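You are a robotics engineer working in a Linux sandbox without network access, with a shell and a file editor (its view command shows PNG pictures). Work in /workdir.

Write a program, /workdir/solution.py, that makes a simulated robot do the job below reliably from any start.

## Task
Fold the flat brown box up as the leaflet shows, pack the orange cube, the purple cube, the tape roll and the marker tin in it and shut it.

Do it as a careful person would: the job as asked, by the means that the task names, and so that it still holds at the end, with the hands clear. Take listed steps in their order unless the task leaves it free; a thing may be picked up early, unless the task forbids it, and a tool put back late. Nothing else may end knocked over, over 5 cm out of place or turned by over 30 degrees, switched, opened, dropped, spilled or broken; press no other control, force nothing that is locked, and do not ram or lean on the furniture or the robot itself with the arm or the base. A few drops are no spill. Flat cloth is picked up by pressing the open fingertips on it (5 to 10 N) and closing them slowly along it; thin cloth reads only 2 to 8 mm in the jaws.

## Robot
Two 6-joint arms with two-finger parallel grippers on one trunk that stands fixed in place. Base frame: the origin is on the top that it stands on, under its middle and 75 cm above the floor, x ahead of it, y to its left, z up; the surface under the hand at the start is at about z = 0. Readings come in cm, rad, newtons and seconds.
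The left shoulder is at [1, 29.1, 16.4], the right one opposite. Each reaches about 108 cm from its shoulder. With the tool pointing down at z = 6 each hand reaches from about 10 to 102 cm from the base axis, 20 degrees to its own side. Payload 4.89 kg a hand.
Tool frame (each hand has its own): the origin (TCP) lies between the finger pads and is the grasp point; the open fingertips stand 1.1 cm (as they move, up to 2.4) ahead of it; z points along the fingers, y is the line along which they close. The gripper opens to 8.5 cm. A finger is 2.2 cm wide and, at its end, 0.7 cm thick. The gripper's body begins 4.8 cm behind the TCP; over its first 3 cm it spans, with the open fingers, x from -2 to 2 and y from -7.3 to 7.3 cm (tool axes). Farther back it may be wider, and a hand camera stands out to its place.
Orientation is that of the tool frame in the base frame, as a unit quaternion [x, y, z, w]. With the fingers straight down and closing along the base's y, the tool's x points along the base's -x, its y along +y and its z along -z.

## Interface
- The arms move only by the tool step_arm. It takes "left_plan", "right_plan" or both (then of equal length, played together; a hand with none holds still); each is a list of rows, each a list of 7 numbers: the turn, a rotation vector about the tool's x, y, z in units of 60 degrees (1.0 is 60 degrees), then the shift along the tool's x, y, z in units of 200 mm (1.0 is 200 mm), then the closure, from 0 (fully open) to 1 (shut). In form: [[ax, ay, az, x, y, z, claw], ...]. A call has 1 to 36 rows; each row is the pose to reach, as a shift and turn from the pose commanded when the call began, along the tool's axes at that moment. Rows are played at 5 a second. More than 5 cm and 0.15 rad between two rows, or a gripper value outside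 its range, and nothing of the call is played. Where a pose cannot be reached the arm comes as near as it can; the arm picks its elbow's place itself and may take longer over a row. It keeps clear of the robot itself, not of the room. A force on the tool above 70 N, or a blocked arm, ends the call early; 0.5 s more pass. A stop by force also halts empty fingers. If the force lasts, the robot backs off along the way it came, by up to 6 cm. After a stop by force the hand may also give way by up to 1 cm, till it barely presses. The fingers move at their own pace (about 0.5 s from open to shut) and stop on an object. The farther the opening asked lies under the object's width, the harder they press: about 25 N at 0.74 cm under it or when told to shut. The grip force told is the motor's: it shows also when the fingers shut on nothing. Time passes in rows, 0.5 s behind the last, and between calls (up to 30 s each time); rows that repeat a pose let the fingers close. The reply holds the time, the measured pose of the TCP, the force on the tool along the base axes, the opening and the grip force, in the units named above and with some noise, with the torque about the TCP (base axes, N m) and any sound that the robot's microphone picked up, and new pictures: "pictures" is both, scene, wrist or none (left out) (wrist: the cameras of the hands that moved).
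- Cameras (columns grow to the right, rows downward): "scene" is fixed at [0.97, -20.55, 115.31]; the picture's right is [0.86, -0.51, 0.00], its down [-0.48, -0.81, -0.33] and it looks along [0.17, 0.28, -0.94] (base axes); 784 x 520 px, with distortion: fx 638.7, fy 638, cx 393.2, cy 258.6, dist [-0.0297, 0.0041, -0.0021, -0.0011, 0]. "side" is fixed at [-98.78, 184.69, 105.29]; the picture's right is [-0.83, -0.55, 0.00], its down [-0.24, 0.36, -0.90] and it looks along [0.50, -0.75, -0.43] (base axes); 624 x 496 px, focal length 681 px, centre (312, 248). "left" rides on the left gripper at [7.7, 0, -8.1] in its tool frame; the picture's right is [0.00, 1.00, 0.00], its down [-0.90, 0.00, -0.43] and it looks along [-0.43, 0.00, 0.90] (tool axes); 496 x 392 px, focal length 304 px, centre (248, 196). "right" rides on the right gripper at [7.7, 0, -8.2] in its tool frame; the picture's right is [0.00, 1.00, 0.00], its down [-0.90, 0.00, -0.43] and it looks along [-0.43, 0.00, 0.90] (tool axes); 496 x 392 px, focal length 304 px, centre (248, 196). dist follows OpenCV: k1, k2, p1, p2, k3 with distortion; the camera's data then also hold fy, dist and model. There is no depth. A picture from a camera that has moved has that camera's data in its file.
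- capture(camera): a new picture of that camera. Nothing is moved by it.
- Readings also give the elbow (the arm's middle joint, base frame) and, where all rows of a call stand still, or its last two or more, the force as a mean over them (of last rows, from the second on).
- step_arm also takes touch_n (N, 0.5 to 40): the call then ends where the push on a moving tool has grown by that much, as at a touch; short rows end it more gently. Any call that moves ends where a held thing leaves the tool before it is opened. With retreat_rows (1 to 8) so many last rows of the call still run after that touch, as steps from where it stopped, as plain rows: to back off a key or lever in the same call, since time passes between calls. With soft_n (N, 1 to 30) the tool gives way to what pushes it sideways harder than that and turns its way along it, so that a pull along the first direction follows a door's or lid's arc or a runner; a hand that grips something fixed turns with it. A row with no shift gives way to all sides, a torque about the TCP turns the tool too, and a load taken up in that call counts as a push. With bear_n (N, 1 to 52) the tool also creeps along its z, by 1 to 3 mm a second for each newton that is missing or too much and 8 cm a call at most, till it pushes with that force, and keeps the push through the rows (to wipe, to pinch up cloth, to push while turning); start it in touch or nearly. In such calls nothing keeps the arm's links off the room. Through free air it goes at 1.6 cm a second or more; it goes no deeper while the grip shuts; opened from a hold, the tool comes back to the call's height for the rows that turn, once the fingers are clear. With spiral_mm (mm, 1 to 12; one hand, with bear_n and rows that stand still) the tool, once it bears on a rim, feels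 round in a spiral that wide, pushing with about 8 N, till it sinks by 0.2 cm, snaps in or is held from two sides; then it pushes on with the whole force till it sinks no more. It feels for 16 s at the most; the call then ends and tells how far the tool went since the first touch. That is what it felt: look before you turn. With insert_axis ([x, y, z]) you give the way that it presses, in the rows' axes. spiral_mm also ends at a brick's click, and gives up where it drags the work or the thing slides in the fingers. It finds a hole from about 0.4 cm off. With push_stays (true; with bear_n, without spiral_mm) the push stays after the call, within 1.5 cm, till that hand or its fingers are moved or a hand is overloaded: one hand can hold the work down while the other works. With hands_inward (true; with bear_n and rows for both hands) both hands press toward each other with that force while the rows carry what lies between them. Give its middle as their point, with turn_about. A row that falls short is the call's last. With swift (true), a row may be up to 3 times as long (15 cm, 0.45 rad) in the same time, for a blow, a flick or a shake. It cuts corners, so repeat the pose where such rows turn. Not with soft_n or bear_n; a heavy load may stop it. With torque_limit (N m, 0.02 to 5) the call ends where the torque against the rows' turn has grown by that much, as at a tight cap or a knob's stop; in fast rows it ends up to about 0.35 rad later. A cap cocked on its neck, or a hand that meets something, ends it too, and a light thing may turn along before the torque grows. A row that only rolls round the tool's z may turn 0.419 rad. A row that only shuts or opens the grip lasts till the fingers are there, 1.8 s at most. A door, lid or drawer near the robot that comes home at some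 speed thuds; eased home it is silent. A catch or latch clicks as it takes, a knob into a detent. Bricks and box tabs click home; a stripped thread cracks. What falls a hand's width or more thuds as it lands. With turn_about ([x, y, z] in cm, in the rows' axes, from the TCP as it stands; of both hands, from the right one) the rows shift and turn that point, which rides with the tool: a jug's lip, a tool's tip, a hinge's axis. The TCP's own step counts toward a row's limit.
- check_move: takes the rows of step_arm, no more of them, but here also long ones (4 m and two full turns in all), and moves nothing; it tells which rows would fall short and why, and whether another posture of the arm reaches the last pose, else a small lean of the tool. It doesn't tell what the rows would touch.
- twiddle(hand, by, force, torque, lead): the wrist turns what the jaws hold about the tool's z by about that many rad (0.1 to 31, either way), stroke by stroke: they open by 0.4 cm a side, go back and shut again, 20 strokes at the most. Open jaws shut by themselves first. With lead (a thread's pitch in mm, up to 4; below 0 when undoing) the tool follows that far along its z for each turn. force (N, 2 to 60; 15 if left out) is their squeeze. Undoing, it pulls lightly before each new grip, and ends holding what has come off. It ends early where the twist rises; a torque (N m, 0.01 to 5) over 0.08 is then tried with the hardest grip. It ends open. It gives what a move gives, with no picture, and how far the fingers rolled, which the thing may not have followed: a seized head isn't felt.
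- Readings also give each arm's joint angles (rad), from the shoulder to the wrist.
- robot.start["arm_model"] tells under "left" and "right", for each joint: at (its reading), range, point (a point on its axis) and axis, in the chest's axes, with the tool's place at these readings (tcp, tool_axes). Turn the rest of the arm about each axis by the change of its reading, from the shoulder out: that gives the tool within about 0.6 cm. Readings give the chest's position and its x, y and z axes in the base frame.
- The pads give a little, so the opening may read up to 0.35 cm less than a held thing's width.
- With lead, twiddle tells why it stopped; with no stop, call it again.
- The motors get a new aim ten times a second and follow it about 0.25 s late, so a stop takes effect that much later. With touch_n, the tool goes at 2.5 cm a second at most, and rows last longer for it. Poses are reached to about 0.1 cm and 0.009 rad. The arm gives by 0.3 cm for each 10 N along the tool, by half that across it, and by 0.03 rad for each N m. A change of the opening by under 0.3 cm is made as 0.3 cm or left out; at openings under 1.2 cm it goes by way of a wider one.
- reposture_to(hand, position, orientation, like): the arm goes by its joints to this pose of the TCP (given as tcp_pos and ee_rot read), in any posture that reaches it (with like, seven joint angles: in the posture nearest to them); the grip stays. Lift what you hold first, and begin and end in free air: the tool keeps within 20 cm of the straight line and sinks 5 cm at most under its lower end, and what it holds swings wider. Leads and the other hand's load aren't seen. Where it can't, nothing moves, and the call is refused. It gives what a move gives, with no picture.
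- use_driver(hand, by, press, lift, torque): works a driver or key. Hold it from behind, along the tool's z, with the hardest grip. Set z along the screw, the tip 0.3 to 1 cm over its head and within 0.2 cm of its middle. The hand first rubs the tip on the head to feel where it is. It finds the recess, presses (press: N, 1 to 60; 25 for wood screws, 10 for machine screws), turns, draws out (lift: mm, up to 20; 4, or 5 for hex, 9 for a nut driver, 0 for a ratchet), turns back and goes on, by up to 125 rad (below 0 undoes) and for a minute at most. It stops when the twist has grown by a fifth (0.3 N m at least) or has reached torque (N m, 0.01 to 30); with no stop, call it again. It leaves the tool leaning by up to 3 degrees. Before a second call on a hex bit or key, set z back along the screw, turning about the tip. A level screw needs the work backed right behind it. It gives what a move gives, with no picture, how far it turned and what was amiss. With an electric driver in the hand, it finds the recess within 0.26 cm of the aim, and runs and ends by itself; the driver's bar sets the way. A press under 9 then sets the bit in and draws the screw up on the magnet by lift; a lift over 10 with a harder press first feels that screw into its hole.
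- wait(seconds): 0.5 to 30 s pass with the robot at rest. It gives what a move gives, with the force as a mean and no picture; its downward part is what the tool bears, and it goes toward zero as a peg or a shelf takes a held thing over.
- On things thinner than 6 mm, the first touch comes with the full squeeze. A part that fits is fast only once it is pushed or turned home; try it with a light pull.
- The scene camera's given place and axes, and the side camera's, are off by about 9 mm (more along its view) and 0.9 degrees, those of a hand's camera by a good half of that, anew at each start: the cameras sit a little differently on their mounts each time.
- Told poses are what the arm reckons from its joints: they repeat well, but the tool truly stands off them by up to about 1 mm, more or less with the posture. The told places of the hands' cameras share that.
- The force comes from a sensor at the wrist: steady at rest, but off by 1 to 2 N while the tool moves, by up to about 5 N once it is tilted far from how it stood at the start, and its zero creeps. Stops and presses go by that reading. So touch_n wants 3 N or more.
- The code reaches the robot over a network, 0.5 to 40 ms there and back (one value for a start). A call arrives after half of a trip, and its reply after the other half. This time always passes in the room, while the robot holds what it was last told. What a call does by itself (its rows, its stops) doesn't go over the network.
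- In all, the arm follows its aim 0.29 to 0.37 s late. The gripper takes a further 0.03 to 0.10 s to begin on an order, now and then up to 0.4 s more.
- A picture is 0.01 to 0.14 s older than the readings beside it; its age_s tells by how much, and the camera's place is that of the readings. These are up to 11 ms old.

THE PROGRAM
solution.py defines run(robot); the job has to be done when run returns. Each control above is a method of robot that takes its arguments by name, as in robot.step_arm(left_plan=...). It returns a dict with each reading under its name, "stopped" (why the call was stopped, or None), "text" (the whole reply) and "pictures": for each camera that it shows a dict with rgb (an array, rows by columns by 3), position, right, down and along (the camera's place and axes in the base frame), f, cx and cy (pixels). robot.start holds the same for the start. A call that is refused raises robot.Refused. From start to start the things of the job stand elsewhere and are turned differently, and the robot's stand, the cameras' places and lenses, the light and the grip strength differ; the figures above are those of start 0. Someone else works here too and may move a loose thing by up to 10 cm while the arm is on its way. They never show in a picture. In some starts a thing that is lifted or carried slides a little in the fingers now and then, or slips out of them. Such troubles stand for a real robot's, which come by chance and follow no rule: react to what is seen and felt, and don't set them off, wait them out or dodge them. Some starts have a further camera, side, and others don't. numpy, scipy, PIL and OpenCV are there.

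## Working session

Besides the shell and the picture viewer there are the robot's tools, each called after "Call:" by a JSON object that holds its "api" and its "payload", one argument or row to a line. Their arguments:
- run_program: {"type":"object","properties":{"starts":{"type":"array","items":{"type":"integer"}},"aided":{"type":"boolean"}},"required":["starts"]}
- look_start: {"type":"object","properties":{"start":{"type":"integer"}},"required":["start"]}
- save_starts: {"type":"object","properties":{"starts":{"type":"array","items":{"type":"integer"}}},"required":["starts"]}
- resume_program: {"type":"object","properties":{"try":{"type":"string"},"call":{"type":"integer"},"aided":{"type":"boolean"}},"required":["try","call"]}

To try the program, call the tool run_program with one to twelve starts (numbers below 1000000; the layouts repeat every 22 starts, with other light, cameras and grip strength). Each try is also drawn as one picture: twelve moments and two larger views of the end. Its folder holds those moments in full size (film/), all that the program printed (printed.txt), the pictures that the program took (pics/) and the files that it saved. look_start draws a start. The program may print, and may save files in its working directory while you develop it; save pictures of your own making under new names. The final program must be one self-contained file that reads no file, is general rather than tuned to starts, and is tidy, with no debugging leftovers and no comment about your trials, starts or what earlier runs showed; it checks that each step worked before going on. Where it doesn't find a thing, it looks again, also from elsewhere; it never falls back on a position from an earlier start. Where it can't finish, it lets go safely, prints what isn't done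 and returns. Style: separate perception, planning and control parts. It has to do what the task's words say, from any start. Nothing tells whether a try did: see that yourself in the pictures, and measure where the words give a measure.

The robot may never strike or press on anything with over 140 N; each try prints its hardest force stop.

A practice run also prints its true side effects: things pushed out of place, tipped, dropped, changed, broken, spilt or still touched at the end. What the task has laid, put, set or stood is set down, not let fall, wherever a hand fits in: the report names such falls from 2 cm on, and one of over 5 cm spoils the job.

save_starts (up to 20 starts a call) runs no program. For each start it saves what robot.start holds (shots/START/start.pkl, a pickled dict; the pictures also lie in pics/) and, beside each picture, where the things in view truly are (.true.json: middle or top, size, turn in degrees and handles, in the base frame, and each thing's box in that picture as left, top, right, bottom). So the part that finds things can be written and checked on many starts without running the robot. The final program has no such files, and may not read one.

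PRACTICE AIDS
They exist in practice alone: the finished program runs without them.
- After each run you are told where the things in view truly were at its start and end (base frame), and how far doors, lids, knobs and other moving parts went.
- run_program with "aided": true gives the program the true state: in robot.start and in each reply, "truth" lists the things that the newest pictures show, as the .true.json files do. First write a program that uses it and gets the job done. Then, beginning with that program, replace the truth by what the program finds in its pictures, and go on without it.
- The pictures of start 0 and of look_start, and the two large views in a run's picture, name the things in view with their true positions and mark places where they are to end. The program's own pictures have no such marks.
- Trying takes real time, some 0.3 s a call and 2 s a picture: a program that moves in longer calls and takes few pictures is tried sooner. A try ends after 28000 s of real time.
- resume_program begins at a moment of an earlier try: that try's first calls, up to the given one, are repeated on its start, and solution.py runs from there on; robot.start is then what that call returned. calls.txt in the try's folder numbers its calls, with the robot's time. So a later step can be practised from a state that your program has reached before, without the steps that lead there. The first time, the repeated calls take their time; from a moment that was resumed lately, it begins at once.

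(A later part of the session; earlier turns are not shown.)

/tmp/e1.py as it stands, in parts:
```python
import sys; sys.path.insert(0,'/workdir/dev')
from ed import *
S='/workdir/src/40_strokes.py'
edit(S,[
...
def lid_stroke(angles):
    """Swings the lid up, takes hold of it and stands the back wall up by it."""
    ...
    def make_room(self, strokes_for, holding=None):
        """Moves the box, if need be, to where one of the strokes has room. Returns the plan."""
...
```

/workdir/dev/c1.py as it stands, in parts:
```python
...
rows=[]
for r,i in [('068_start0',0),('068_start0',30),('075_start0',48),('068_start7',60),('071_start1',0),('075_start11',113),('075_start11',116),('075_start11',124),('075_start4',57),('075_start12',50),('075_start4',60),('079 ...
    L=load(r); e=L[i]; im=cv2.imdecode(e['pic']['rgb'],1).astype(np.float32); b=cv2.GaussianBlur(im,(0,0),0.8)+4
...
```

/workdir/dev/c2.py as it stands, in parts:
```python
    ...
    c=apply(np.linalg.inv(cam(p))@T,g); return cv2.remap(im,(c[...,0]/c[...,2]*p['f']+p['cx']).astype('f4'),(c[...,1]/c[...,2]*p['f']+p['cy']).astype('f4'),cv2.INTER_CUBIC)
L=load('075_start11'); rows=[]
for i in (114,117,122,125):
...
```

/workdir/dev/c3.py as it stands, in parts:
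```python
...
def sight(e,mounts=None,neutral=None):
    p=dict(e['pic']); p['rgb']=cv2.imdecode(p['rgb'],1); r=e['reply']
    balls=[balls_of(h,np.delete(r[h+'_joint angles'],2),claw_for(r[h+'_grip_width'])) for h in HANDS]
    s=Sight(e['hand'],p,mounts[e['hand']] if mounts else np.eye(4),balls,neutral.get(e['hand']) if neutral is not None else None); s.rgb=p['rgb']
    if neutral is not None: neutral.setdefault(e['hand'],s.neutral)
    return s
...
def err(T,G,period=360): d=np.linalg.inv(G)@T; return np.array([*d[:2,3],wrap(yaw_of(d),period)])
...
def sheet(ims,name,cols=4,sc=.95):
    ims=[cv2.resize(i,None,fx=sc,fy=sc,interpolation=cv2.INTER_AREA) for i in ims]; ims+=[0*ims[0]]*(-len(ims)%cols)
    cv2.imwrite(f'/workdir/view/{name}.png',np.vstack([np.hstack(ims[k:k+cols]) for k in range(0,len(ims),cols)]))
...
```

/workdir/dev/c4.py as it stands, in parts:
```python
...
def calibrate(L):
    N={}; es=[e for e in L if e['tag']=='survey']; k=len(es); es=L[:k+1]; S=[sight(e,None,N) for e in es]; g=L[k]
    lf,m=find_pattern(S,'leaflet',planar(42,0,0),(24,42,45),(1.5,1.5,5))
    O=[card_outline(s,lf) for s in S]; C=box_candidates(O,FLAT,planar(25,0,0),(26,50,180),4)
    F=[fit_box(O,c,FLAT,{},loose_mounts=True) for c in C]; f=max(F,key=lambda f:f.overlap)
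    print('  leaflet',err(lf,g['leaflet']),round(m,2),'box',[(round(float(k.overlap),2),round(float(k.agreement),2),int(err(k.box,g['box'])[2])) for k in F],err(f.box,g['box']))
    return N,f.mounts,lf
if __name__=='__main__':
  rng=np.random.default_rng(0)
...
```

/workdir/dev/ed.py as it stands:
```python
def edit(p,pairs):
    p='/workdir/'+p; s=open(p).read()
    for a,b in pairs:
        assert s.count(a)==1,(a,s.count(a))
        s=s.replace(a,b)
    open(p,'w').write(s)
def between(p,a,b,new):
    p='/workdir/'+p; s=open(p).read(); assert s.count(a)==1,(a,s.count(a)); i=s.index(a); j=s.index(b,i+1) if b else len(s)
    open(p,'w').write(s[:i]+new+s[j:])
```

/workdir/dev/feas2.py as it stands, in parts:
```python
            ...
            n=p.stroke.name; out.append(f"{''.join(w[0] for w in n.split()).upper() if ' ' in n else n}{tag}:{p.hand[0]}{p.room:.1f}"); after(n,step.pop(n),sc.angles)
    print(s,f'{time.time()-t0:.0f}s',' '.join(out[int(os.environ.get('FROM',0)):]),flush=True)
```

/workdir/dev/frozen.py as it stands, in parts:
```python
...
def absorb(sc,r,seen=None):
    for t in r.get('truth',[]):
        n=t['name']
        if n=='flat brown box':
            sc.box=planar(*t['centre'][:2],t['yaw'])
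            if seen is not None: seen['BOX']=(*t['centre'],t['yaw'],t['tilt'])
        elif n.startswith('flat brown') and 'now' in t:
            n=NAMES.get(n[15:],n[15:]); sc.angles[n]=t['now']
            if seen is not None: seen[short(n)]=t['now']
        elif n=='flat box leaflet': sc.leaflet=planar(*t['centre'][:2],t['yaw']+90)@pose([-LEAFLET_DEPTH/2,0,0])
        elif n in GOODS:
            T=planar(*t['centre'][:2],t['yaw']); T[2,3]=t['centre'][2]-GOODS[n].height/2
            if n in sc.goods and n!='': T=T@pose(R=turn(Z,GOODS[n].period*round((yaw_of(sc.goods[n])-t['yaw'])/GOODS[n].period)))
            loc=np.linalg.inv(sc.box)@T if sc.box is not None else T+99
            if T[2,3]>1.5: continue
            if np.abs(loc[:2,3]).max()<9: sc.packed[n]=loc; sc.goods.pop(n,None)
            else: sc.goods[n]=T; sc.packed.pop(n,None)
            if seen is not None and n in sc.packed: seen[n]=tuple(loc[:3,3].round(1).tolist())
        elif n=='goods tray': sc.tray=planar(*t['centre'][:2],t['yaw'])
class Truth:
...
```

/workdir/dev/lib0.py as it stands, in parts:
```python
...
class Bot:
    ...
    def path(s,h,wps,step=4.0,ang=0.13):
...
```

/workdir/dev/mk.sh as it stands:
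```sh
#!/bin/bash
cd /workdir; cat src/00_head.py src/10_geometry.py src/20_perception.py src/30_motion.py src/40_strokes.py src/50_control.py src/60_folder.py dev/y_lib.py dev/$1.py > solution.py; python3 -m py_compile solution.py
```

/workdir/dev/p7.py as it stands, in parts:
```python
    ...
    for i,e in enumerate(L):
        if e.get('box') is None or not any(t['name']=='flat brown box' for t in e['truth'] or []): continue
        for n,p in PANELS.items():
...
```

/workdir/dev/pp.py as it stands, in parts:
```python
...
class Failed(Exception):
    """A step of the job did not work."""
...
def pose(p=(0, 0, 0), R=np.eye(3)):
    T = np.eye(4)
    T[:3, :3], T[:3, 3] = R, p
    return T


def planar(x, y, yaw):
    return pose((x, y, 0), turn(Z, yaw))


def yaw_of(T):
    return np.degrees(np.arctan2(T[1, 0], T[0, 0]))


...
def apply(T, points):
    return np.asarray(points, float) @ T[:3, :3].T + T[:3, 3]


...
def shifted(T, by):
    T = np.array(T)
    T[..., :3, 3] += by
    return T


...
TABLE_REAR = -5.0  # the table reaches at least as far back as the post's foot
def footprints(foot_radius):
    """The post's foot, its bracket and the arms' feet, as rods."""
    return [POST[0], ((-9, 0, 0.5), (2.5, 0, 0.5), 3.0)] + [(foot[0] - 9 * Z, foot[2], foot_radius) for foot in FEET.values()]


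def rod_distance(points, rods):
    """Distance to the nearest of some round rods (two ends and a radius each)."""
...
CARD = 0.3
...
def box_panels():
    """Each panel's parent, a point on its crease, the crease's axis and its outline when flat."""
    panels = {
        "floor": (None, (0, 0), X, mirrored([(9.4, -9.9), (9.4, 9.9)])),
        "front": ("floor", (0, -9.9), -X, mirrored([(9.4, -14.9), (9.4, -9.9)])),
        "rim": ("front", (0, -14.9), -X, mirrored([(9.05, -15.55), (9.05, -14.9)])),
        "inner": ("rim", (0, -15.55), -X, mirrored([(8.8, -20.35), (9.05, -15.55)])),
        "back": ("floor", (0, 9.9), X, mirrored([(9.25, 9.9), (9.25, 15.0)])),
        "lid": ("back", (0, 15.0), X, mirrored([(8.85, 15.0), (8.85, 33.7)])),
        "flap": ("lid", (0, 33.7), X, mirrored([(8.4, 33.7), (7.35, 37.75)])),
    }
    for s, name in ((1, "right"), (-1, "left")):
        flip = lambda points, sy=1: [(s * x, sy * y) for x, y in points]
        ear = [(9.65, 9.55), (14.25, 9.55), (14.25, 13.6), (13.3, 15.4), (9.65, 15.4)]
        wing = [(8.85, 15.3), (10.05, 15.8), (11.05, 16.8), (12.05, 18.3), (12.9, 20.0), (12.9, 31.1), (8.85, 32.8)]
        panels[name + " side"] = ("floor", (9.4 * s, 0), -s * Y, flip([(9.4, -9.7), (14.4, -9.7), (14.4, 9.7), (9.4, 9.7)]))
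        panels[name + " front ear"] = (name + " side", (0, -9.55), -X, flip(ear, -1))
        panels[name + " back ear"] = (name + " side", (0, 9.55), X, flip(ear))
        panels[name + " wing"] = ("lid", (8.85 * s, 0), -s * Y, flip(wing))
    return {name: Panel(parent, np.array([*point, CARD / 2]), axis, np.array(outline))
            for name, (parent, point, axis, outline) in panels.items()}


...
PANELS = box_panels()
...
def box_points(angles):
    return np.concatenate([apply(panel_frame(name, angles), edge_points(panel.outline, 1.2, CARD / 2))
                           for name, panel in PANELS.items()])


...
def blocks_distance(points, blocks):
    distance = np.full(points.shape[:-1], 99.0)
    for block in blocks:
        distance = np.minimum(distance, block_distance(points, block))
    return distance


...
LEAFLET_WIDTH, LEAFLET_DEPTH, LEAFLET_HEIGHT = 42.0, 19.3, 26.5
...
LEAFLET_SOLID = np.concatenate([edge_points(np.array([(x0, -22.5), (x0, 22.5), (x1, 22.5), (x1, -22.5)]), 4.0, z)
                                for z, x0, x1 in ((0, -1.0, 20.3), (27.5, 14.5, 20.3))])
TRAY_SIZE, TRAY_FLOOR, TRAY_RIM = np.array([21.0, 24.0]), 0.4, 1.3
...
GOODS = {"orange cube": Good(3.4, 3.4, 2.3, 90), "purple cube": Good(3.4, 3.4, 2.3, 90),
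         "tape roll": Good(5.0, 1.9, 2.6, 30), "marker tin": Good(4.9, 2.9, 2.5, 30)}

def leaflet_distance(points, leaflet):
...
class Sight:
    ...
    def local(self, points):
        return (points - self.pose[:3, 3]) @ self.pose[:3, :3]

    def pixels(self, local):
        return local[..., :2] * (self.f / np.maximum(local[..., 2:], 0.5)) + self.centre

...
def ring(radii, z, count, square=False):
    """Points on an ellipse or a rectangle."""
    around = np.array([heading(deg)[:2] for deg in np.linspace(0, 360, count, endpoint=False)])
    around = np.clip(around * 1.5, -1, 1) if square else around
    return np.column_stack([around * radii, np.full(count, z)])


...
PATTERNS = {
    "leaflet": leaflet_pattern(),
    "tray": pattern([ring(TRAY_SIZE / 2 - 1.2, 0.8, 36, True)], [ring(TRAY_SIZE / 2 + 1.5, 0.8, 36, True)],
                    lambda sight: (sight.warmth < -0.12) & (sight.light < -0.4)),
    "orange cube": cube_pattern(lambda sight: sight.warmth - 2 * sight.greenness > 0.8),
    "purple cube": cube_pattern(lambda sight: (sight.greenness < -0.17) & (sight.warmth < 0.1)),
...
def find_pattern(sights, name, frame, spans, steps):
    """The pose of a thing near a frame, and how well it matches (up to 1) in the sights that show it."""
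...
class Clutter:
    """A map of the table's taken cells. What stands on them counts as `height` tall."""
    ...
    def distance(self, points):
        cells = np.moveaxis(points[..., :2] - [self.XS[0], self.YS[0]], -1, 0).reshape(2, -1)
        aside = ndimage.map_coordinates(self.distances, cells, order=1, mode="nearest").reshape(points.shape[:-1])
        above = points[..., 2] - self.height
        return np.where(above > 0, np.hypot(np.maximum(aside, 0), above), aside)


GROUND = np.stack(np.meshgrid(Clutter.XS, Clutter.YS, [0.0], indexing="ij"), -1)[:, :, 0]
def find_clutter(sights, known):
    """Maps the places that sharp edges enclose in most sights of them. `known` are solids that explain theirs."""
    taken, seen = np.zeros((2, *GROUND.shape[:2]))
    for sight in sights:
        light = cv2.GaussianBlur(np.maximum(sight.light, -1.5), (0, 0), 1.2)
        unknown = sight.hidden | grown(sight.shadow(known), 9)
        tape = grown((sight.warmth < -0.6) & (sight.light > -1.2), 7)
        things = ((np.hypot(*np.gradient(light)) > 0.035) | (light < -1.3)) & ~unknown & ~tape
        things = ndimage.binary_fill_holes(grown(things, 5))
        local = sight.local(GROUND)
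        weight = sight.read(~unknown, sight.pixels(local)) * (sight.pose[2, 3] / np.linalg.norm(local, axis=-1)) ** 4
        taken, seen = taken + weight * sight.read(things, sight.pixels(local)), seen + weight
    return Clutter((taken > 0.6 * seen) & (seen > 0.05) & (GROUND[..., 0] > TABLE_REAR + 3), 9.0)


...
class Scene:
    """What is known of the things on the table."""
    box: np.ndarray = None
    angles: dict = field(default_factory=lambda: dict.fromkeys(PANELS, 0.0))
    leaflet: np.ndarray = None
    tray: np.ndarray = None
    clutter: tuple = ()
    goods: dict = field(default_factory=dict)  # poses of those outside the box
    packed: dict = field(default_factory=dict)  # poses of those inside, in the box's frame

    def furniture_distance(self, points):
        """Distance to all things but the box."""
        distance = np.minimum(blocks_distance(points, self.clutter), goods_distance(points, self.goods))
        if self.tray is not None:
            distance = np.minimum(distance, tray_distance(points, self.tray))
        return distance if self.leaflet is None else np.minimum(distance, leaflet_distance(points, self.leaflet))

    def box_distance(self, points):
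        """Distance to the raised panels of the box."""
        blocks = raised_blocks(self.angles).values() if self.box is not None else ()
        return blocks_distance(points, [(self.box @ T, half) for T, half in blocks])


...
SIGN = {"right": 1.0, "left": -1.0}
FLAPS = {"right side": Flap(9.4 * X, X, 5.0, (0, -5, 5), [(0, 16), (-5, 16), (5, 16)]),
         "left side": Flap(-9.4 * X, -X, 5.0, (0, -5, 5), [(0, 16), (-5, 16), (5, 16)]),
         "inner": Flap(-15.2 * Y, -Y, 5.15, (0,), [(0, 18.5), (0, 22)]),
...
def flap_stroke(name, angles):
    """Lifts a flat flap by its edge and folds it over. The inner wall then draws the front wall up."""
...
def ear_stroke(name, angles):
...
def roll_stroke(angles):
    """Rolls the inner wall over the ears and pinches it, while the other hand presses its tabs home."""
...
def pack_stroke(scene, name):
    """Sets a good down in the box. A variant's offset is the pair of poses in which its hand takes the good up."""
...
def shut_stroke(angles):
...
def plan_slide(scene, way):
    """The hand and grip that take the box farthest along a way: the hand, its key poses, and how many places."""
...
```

```bash
cd /workdir; sed -i "s#'/workdir/src/#'src/#" /tmp/e1.py; python3 /tmp/e1.py && cat > /tmp/e2.py <<'EOF'
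import sys; sys.path.insert(0,'/workdir/dev')
from ed import *
edit('src/30_motion.py',[
('    clutter: tuple = ()\n','    clutter: Clutter = Clutter(GROUND[..., 0] > 22, 27.0)  # until the table has been seen\n'),
('blocks_distance(points, self.clutter)','self.clutter.distance(points)'),
])
edit('src/20_perception.py',[
('''    return Clutter((taken > 0.6 * seen) & (seen > 0.05) & (GROUND[..., 0] > TABLE_REAR + 3), 9.0)''',
'''    clear_of_robot = (GROUND[..., 0] > TABLE_REAR + 3) & (rod_distance(GROUND, footprints(9.0)) > 4.5)
    return Clutter((taken > 0.6 * seen) & (seen > 0.05) & clear_of_robot, 9.0)'''),
])
EOF
python3 /tmp/e2.py; pkill -f "for n in 0 1 2"; pkill -f feas3.py; cat feas/*.txt | cut -c1-400| tail -n +10
cat > dev/mkp.sh <<'EOF'
#!/bin/bash
cd /workdir; cat src/00_head.py src/10_geometry.py src/20_perception.py src/30_motion.py src/40_strokes.py src/50_control.py src/60_folder.py > dev/pp.py
EOF
cat > dev/feas3.py <<'EOF'
import sys; sys.path.insert(0,'/workdir/dev')
from pp import *
import json,glob,time,io,contextlib
np.set_printoptions(precision=2,suppress=True,linewidth=200)
def short(n): return n.replace('right ','R').replace('left ','L').replace('front ear','FE').replace('back ear','BE')
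def truth(st):
    sc=Scene()
    for f in sorted(glob.glob(f'/workdir/shots/{st}/pics/*.true.json')):
        t=json.load(open(f))
        for t in (t if isinstance(t,list) else t['things']):
            n=t['name']
            if n=='flat brown box': sc.box=planar(*t['centre'][:2],t['yaw'])
            elif n=='flat box leaflet': sc.leaflet=planar(*t['centre'][:2],t['yaw']+90)@pose([-LEAFLET_DEPTH/2,0,0])
            elif n in GOODS: sc.goods[n]=shifted(planar(*t['centre'][:2],t['yaw']),.4*Z)
            elif n=='goods tray': sc.tray=planar(*t['centre'][:2],t['yaw'])
    if st==8: sc.goods['tape roll']=shifted(planar(4.4,-26.4,16),.4*Z)
    if sc.tray is None: sc.tray=planar(*np.mean([T[:2,3] for T in sc.goods.values()],0),yaw_of(sc.goods['tape roll']))
    B=sc.box[1,3]<0; dx=5*(sc.box[1,3]>0 and st not in (8,15)); dy=45*(not B)
    blocks=((planar(48.1+dx,10.1+dy,0),np.array([5.5,5.5,8])),(planar(28.3+dx,43.3+dy,-4),np.array([13,10,3.])),(planar(43.6+dx,-83.6+dy,142),np.array([5.5,8,9.])),(planar(77+dx,-39.8+dy,0),np.array([16,20,9.])))
    sc.clutter=Clutter(blocks_distance(GROUND,blocks)<0,9.0)
    return sc
def load(st):
    if st<100: return truth(st)
    rng=np.random.default_rng(st); B=st%4==3; pool=[3,7,11,17] if B else [k for k in range(20) if k not in (3,7,11,17)]
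    while True:
        sc,a,b=(truth(int(k)) for k in rng.choice(pool,3)); j=lambda s:planar(*rng.normal(0,[s,s,3*s]))
        sc.box=sc.box@j(1.5); sc.leaflet=a.leaflet@j(1.5); J=b.tray@j(1.5)@np.linalg.inv(b.tray); sc.tray=J@b.tray; sc.goods={n:J@T for n,T in b.goods.items()}
        rim=apply(sc.tray,ring(TRAY_SIZE/2,.5,40,True)); lf=apply(sc.leaflet,LEAFLET_SOLID)
        if sc.furniture_distance(apply(sc.box,box_points(sc.angles))).min()>2 and leaflet_distance(rim,sc.leaflet).min()>2 and sc.clutter.distance(rim).min()>0 and sc.clutter.distance(lf).min()>0 and rod_distance(rim,footprints(8)).min()>-1 and sc.box[0,3]>7 and lf[:,0].min()>27: return sc
class FakeArms:
    reply={'time_s':0}
class Dry(Bench):
    moves=0
    def note(s,tag): s.moves+=1; s.out.append(f'{tag}({s.scene.box[0,3]:.0f},{s.scene.box[1,3]:.0f},{yaw_of(s.scene.box):.0f})')
    def slide(s,way):
        hand,keys,count,claw=plan_slide(s.scene,way)
        if hand is None: raise Failed('no slide')
        s.scene.box=way[count-1]; s.note('>' if count==len(way) else '>part')
    def tow(s,way,*a): s.scene.box=way[-1]; s.note('tow')
    def inspect(s,*a): pass
def dry(st):
    sc=load(st); A=sc.angles; D=Dry(FakeArms,sc,None); D.out=[]; t0=time.time()
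    def go(f,*a):
        with contextlib.redirect_stdout(io.StringIO()): p=D.make_room(f,*a)
        D.out.append(f'{short(p.stroke.name)[:6]}:{p.hand[0]}{p.room:.1f}'+('!!' if p.room<.8 else '')); return p
    try:
        while (t:=[n for n in ('right side','left side') if A[n]<70]): A[go(lambda:[flap_stroke(n,A) for n in t]).stroke.name]=84
        while (t:=[n for n in PANELS if 'ear' in n and A[n]<70]): A[go(lambda:[ear_stroke(n,A) for n in t]).stroke.name]=84
        go(lambda:[flap_stroke('inner',A)]); A.update(front=47,inner=23)
        go(lambda:[roll_stroke(A)]); A.update(front=90,inner=90,rim=90)
        go(lambda:[flap_stroke('flap',A)]); A['flap']=62
        p=go(lambda:[lid_stroke(A)]); A.update(HELD); H=(p.hand,p.work[-1])
        while (t:=[n for n in PANELS if 'wing' in n and A[n]<70]): A[go(lambda:[wing_stroke(n,A,*H) for n in t],H).stroke.name]=86
        A.update(LET_GO)
        while sc.goods:
            n=min(sc.goods,key=lambda n:GOODS[n].height); p=go(lambda:[pack_stroke(sc,n)]); del sc.goods[n]; sc.packed[n]=pose([*apply(p.work[1],[0,0,1.5])[:2],CARD])
        go(lambda:[shut_stroke(A)])
    except Failed as e: D.out.append('FAILED '+str(e))
    print(st,D.moves,f'{time.time()-t0:.0f}s',' '.join(D.out),flush=True)
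if __name__=='__main__':
    for st in map(int,sys.argv[1:]): dry(st)
EOF
bash dev/mkp.sh; export OMP_NUM_THREADS=1; (python3 dev/feas3.py 1 7 9 > /tmp/f1.txt 2>&1 &) ; python3 dev/feas3.py 3 4; sleep 20; cat /tmp/f1.txt
```

```text
3 3 147s Rside:l2.7 >(20,20,95) Lside:r2.7 LFE:r3.0 >(20,17,90) RFE:l3.0 >(11,13,50) LBE:l3.0 FAILED there is no place with room for the right back ear
4 5 63s Rside:r2.2 >(14,19,20) Lside:l1.7 RFE:r2.3 >(17,22,30) LFE:r2.3 >(11,14,-15) RBE:l2.8 >(11,17,65) LBE:l3.0 inner:r3.0 >(15,16,80) roll:l3.0 flap:l3.0 swing:l3.0 FAILED there is no place with room for the lid
5 5 76s Rside:r3.0 >(19,16,15) Lside:l2.7 RFE:r3.0 LFE:r1.5 >(27,17,10) RBE:l3.0 >(12,13,50) LBE:l3.0 inner:r3.0 roll:l3.0 flap:l2.9 >(12,18,85) swing:l3.0 >(26,6,55) lid:l2.8 tape r:l2.3 marker:l2.3 orange:r2.5 purple:l2.5 shut:l1.6
6 7 87s Rside:r2.5 >(22,19,95) Lside:r2.7 RFE:l3.0 LFE:r3.0 LBE:r1.8 >(31,23,10) RBE:l2.9 inner:r3.0 >(28,19,30) roll:r3.0 >(26,17,-10) flap:l3.0 >(12,16,80) swing:l3.0 >(33,12,75) lid:l2.3 >(31,10,70) tape r:r2.3 marker:r2.3 orange:l2.4 purple:l2.5 shut:l1.6
7 7 50s >(11,-15,-5) Rside:l3.0 >(20,17,80) Lside:r2.7 RFE:l3.0 LFE:r2.3 >(17,6,100) RBE:l2.6 >(12,13,50) LBE:l3.0 >(12,14,35) inner:r3.0 >(16,10,50) roll:r3.0 flap:l3.0 >(12,-18,95) swing:r3.0 FAILED there is no place with room for the lid
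8 7 34s Rside:r3.0 >(17,18,25) Lside:l2.7 RFE:r3.0 LFE:r2.0 >(24,11,15) RBE:l3.0 >(26,0,15) LBE:l3.0 inner:r3.0 roll:r3.0 >(23,5,70) flap:l3.0 >(12,16,80) swing:l3.0 >(23,4,45) lid:l1.4 tape r:l1.5 marker:l2.3 orange:r2.5 purple:l2.5 >(20,10,70) shut:l1.8
9 8 64s Rside:r3.0 >(19,16,0) Lside:l1.7 >(12,17,20) RFE:r2.7 >(18,11,0) RBE:l2.4 >(8,17,85) LFE:r3.0 >(7,17,65) LBE:l3.0 inner:r1.9 >(13,17,85) roll:l2.9 >(17,14,70) flap:l3.0 >(12,16,80) swing:l3.0 FAILED there is no place with room for the lid
3 9 51s Rside:l2.7 >(7,-1,100) Lside:r2.7 RFE:l2.9 >(9,1,85) LFE:r3.0 >(18,-7,0) RBE:l2.9 LBE:l1.9 >(6,-17,100) inner:l1.5 roll:l3.0 >(29,18,95) flap:l3.0 >(9,21,100) lid:l2.8 tow(28,18,95) Lwing:l2.4 tow(21,9,65) Rwing:l1.9 tape r:r2.7 marker:r2.6 orange:r2.2 purple:r2.2 >(20,9,65) shut:l1.7
4 8 58s Rside:r2.2 >(14,19,20) Lside:l1.7 RFE:r2.3 >(17,22,30) LFE:r2.3 >(11,14,-15) RBE:l2.8 >(11,17,65) LBE:l3.0 inner:r3.0 >(16,14,75) roll:l3.0 flap:l3.0 >(9,21,100) lid:l2.8 tow(23,20,100) Lwing:l2.4 tow(21,14,80) Rwing:l1.0 tape r:l2.3 marker:r2.3 orange:r2.5 purple:r2.2 shut:l1.8
1 9 42s >(13,18,0) Rside:r3.0 >(17,17,20) Lside:l2.7 RFE:r3.0 LFE:r2.4 >(20,16,10) RBE:l2.9 >(11,15,55) LBE:l3.0 inner:r3.0 roll:r2.9 >(21,11,70) flap:l3.0 >(9,21,100) lid:l2.8 tow(23,20,100) Lwing:l2.4 tow(19,8,35) Rwing:l1.9 tape r:l2.0 marker:l2.0 orange:r2.4 purple:r2.5 >(19,13,75) shut:l1.8
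7 10 56s >(11,-14,-5) Rside:l3.0 >(19,16,75) Lside:r2.7 RFE:l3.0 LFE:r2.4 >(20,-18,20) RBE:l3.0 LBE:r2.1 >(7,-19,85) inner:l3.0 >(14,-18,95) roll:r2.9 >(30,15,85) flap:l3.0 >(9,21,100) lid:l2.8 tow(28,14,95) Lwing:l2.4 tow(19,5,25) Rwing:l2.1 tape r:r2.5 marker:r2.4 orange:r2.3 purple:r2.1 >(20,8,-40) shut:l1.8
```

```bash
cd /workdir; cat > /tmp/e2.py <<'EOF'
import sys; sys.path.insert(0,'/workdir/dev')
from ed import *
edit('src/40_strokes.py',[
('''        """Pairs of distance map and points. Flat card slides under the robot's feet, high card passes over the tray."""
''','''        """Pairs of distance map and points. High card passes over the tray. Flat card may lie under the robot's
        feet, as it does at the start, but the middle of the floor has to stay clear of them."""
        points = np.concatenate([points, ring(4.0, 1.0, 12)])
'''),
])
EOF
python3 /tmp/e2.py; bash dev/mkp.sh; cp dev/pp.py dev/frozen.py; sed 's/^from pp import/from frozen import/' dev/feas3.py > dev/feas4.py; export OMP_NUM_THREADS=1; rm feas/*; (python3 dev/feas4.py 3 17 11 9 8 15 16 13 2 19 > feas/a.txt 2>&1 &) ; python3 dev/feas4.py 0 5 6 10 12 14 18 > feas/b.txt 2>&1; cat feas/*.txt
```

```text
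3 7 41s Rside:l2.7 >(13,18,75) Lside:r2.3 LFE:r3.0 RFE:l3.0 LBE:l1.3 >(14,12,100) RBE:l2.9 >(12,19,95) inner:r3.0 >(15,16,80) roll:l3.0 flap:l3.0 lid:l2.6 tow(18,8,45) Rwing:l2.4 tow(23,19,85) Lwing:l2.4 tape r:r2.7 marker:r2.6 orange:r2.2 purple:r2.2 >(19,11,70) shut:l1.8
17 6 26s Rside:l2.1 >(21,-14,-5) Lside:r2.7 RFE:r3.0 LBE:l2.1 >(19,-9,-5) RBE:l3.0 LFE:r2.5 >(8,-17,95) inner:l3.0 roll:l3.0 >(13,-19,-15) flap:l3.0 >(19,-12,-5) lid:l2.2 Lwing:l2.0 Rwing:l1.9 tape r:r2.5 marker:r2.6 orange:r2.3 purple:r1.6 >(20,-9,5) shut:l1.7
11 7 37s Rside:l3.0 >(17,-17,-20) Lside:r2.7 RBE:l3.0 LBE:l2.4 >(22,-14,0) RFE:r3.0 >(17,12,90) LFE:r3.0 >(14,15,100) inner:r2.8 roll:l2.9 >(28,6,75) flap:l3.0 >(25,-20,5) lid:l2.3 Lwing:l2.4 Rwing:l1.9 tape r:r2.3 marker:r2.3 orange:r2.0 purple:r2.5 >(25,-16,5) shut:l1.7
9 10 46s Rside:r3.0 >(19,16,0) Lside:l1.7 RBE:l2.0 >(11,18,25) RFE:r3.0 >(8,17,85) LFE:r3.0 >(7,17,65) LBE:l3.0 inner:r1.9 >(13,17,85) roll:l2.9 >(17,14,70) flap:l3.0 >(9,21,100) lid:l2.8 tow(14,21,95) Lwing:l2.1 tow(15,8,40) Rwing:l1.9 tape r:l2.0 marker:l2.0 orange:l2.0 purple:r2.4 >(15,11,60) shut:l1.7
8 6 19s Rside:r3.0 >(17,18,25) Lside:l2.7 RFE:r3.0 LFE:r3.0 >(23,10,15) RBE:l3.0 LBE:l3.0 inner:r3.0 roll:r3.0 >(22,13,75) flap:l3.0 lid:l2.8 tow(17,10,20) Rwing:l2.6 tow(23,20,90) Lwing:l1.9 >(18,15,85) tape r:l1.5 marker:l1.9 orange:r2.5 purple:r2.5 shut:l1.8
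15 9 38s Rside:r2.0 >(9,20,80) Lside:r1.6 LFE:r3.0 LBE:l2.8 >(6,16,55) RFE:r3.0 >(6,18,85) RBE:l2.9 >(17,17,-5) inner:r3.0 roll:r2.5 >(14,15,65) flap:l3.0 >(6,20,90) lid:l2.8 tow(14,21,95) Lwing:l2.1 tow(16,12,70) Rwing:l1.0 tape r:l2.2 marker:r1.8 orange:r2.5 purple:r2.4 >(14,11,60) shut:l1.8
16 8 39s Lside:l2.3 >(15,16,10) Rside:l2.7 RFE:r3.0 >(19,14,5) RBE:l3.0 >(22,15,20) LFE:r2.9 >(13,13,50) LBE:l3.0 inner:r3.0 roll:l3.0 >(22,10,75) flap:l3.0 >(9,21,100) lid:l2.8 tow(25,3,15) Lwing:l1.9 Rwing:l1.9 tape r:l2.0 marker:r2.3 orange:l2.5 purple:r2.5 >(19,11,70) shut:l1.8
0 8 46s Lside:l3.0 >(15,17,15) Rside:l2.7 RFE:r2.8 >(19,12,-5) RBE:l3.0 >(25,15,5) LFE:r3.0 >(12,13,50) LBE:l3.0 inner:r3.0 roll:l3.0 flap:l2.9 >(6,20,90) lid:l2.8 tow(26,19,100) Lwing:l2.4 tow(21,5,30) Rwing:l2.1 tape r:r2.5 marker:l2.0 orange:r2.3 purple:r2.2 >(23,4,-20) shut:l1.8
5 6 36s Rside:r3.0 >(21,14,5) Lside:l2.7 RFE:r3.0 RBE:l3.0 LFE:r2.1 >(12,13,50) LBE:l3.0 inner:r3.0 roll:l3.0 flap:l2.9 >(6,20,90) lid:l2.8 tow(25,19,100) Lwing:l2.4 tow(19,6,30) Rwing:l2.1 tape r:l2.0 marker:l2.0 orange:r2.5 purple:r2.5 >(24,5,-20) shut:l1.8
6 6 46s Rside:r2.5 >(21,19,95) Lside:r2.7 RFE:l3.0 LFE:r3.0 LBE:r1.7 >(29,26,10) RBE:l3.0 inner:r3.0 >(27,20,40) roll:r3.0 >(30,18,90) flap:l3.0 >(34,19,95) lid:l2.1 Lwing:l2.4 tow(31,11,70) Rwing:l1.9 tape r:r2.3 marker:r2.3 orange:l2.4 purple:l2.5 shut:l1.6
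10 7 27s Rside:r2.6 >(17,18,25) Lside:l2.7 RFE:r3.0 LFE:r3.0 >(21,15,-5) RBE:l2.9 >(12,13,50) LBE:l3.0 inner:r3.0 roll:l3.0 flap:l2.9 >(6,20,90) lid:l2.8 tow(24,20,100) Lwing:l2.4 tow(20,9,40) Rwing:l1.9 tape r:r2.2 marker:l2.0 orange:r2.5 purple:l2.4 >(21,10,70) shut:l1.8
12 6 28s Rside:r2.8 >(19,20,35) Lside:l2.7 LFE:r3.0 RFE:r2.9 >(27,20,5) RBE:l2.9 >(14,17,65) LBE:l2.7 inner:r3.0 roll:l2.4 flap:l2.0 >(9,21,100) lid:l2.8 tow(27,18,95) Lwing:l2.4 tow(26,13,75) Rwing:l1.9 tape r:l2.2 marker:r2.3 orange:l2.5 purple:l2.4 shut:l1.7
14 6 34s Lside:l3.0 Rside:r1.7 RFE:r3.0 LFE:r3.0 >(19,11,-0) RBE:l3.0 >(15,11,45) LBE:l3.0 inner:r3.0 roll:r2.9 >(23,6,75) flap:l3.0 >(9,21,100) lid:l2.8 tow(26,3,25) Lwing:l2.4 Rwing:l2.1 tape r:l2.0 marker:l2.0 orange:r2.5 purple:l2.6 >(22,2,-15) shut:l1.8
18 7 30s Rside:r2.4 >(16,18,25) Lside:l2.7 RFE:r3.0 LFE:r2.7 >(28,20,5) RBE:l2.9 >(11,15,55) LBE:l3.0 inner:r3.0 roll:r2.9 >(29,20,95) flap:l3.0 >(9,20,95) lid:l2.8 tow(26,17,100) Lwing:l2.4 tow(27,11,75) Rwing:l1.9 tape r:l2.3 marker:r2.3 orange:l2.4 purple:l2.5 shut:l1.7
```

```bash
cd /workdir; cat feas/a.txt | tail -n 3; cat > dev/c7.py <<'EOF'
from c4 import *
ims=[]
for r in ['075_start11','075_start0']:
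    L=load(r); N,M,lf=calibrate(L)
    for i,e in enumerate(L):
        if not (e['tag'].startswith('good') or (e['packed'] and e['tag'].startswith('look'))): continue
        s=sight(e,M,N); im=s.rgb[...,::-1].copy(); im[s.hidden]//=2; out=[]
        T={t['name']:t for t in e['truth']}
        for n in GOODS:
            if n not in T or (e['tag'].startswith('good') and n!=e['tag'][5:]): continue
            G=shifted(planar(*T[n]['centre'][:2],T[n]['yaw']),(T[n]['centre'][2]-GOODS[n].height/2)*Z); t=time.time()
            P,m=find_pattern([s],n,shifted(G,[1.3,-.7,0])@planar(0,0,17),(12,12,45*('cube' in n)),(.6,.6,10)); out.append(f'{n[:4]} {err(P,G,90)} {m:.2f} z{G[2,3]:.1f} {time.time()-t:.1f}s')
            for p,g in zip(s.pixels(s.local(apply(P,PATTERNS[n].points))),PATTERNS[n].signs): cv2.circle(im,tuple(p.round().astype(int).tolist()),1,(0,255,0) if g>0 else (0,0,255),-1)
        print(i,e['tag'],e['hand'],' | '.join(out)); cv2.putText(im,f'{r} {i}',(4,14),0,0.5,(0,255,255),1); ims.append(im)
sheet(ims,'a')
EOF
cd dev; OMP_NUM_THREADS=1 python3 c7.py
```

```text
15 9 38s Rside:r2.0 >(9,20,80) Lside:r1.6 LFE:r3.0 LBE:l2.8 >(6,16,55) RFE:r3.0 >(6,18,85) RBE:l2.9 >(17,17,-5) inner:r3.0 roll:r2.5 >(14,15,65) flap:l3.0 >(6,20,90) lid:l2.8 tow(14,21,95) Lwing:l2.1 tow(16,12,70) Rwing:l1.0 tape r:l2.2 marker:r1.8 orange:r2.5 purple:r2.4 >(14,11,60) shut:l1.8
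16 8 39s Lside:l2.3 >(15,16,10) Rside:l2.7 RFE:r3.0 >(19,14,5) RBE:l3.0 >(22,15,20) LFE:r2.9 >(13,13,50) LBE:l3.0 inner:r3.0 roll:l3.0 >(22,10,75) flap:l3.0 >(9,21,100) lid:l2.8 tow(25,3,15) Lwing:l1.9 Rwing:l1.9 tape r:l2.0 marker:r2.3 orange:l2.5 purple:r2.5 >(19,11,70) shut:l1.8
13 8 33s Rside:r3.0 >(17,18,25) Lside:l2.7 RFE:r3.0 LFE:r3.0 >(21,13,0) RBE:l3.0 >(11,15,55) LBE:l3.0 inner:r3.0 roll:r2.9 >(22,11,75) flap:l3.0 >(9,21,100) lid:l2.8 tow(24,19,100) Lwing:l2.4 tow(22,5,5) Rwing:l2.1 tape r:l2.0 marker:r2.3 orange:l2.4 purple:r2.3 >(21,14,80) shut:l1.8
  leaflet [ 0.65  0.8  -2.  ] 0.71 box [(0.84, 0.48, -176), (0.9, 0.99, 0), (0.76, 0.24, 173), (0.44, 0.18, 103)] [ 0.01 -0.1  -0.1 ]
114 good tape roll right tape [ 0.06 -0.08 17.  ] 0.81 z0.4 0.0s
116 look  right oran [ -0.11 -17.45 -33.  ] 0.00 z0.4 0.0s | purp [  3.52 -17.09 -33.  ] 0.00 z0.4 0.0s | tape [-0.01  0.17 17.  ] 0.78 z0.4 0.0s | mark [  2.02 -17.33  17.  ] 0.00 z0.4 0.0s
117 good marker tin right mark [ 0.06 -0.08 17.  ] 1.00 z0.4 0.0s
118 look  left oran [ -0.11 -17.45 -33.  ] 0.00 z0.4 0.0s | purp [  3.52 -17.09 -33.  ] 0.00 z0.4 0.0s | tape [-0.01  0.17 17.  ] 0.81 z0.4 0.0s | mark [  1.72 -17.37  17.  ] 0.00 z0.4 0.0s
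119 good marker tin right mark [ 0.06 -0.08 17.  ] 1.00 z0.4 0.0s
121 look  right oran [ -0.11 -17.45 -33.  ] 0.00 z0.4 0.0s | purp [  3.52 -17.09 -33.  ] 0.00 z0.4 0.0s | tape [-0.04 -0.09 17.  ] 0.75 z0.4 0.0s | mark [-0.01 -0.1  17.  ] 1.00 z0.4 0.0s
122 good orange cube right oran [ 0.05 -0.09 -1.  ] 1.00 z0.4 0.0s
124 look  left oran [-0.2   0.16  3.  ] 1.00 z0.3 0.0s | purp [  3.52 -17.09 -33.  ] 0.00 z0.4 0.0s | tape [ 0.06  0.27 17.  ] 0.78 z0.4 0.0s | mark [ 0.26  0.31 17.  ] 0.91 z0.4 0.0s
125 good purple cube right purp [ 0.07 -0.08 -1.  ] 1.00 z0.4 0.0s
127 look  left oran [-0.2   0.16  3.  ] 0.83 z0.3 0.0s | purp [-0.17  0.04  1.  ] 0.83 z0.3 0.0s | tape [ 0.16  0.21 17.  ] 0.81 z0.4 0.0s | mark [ 0.22  0.2  17.  ] 0.75 z0.4 0.0s
  leaflet [ 0.55 -0.14 -1.  ] 0.83 box [(0.82, 0.43, -177), (0.92, 0.98, 0), (0.72, 0.21, 170), (0.4, 0.07, -57)] [ 0.07 -0.09  0.34]
```

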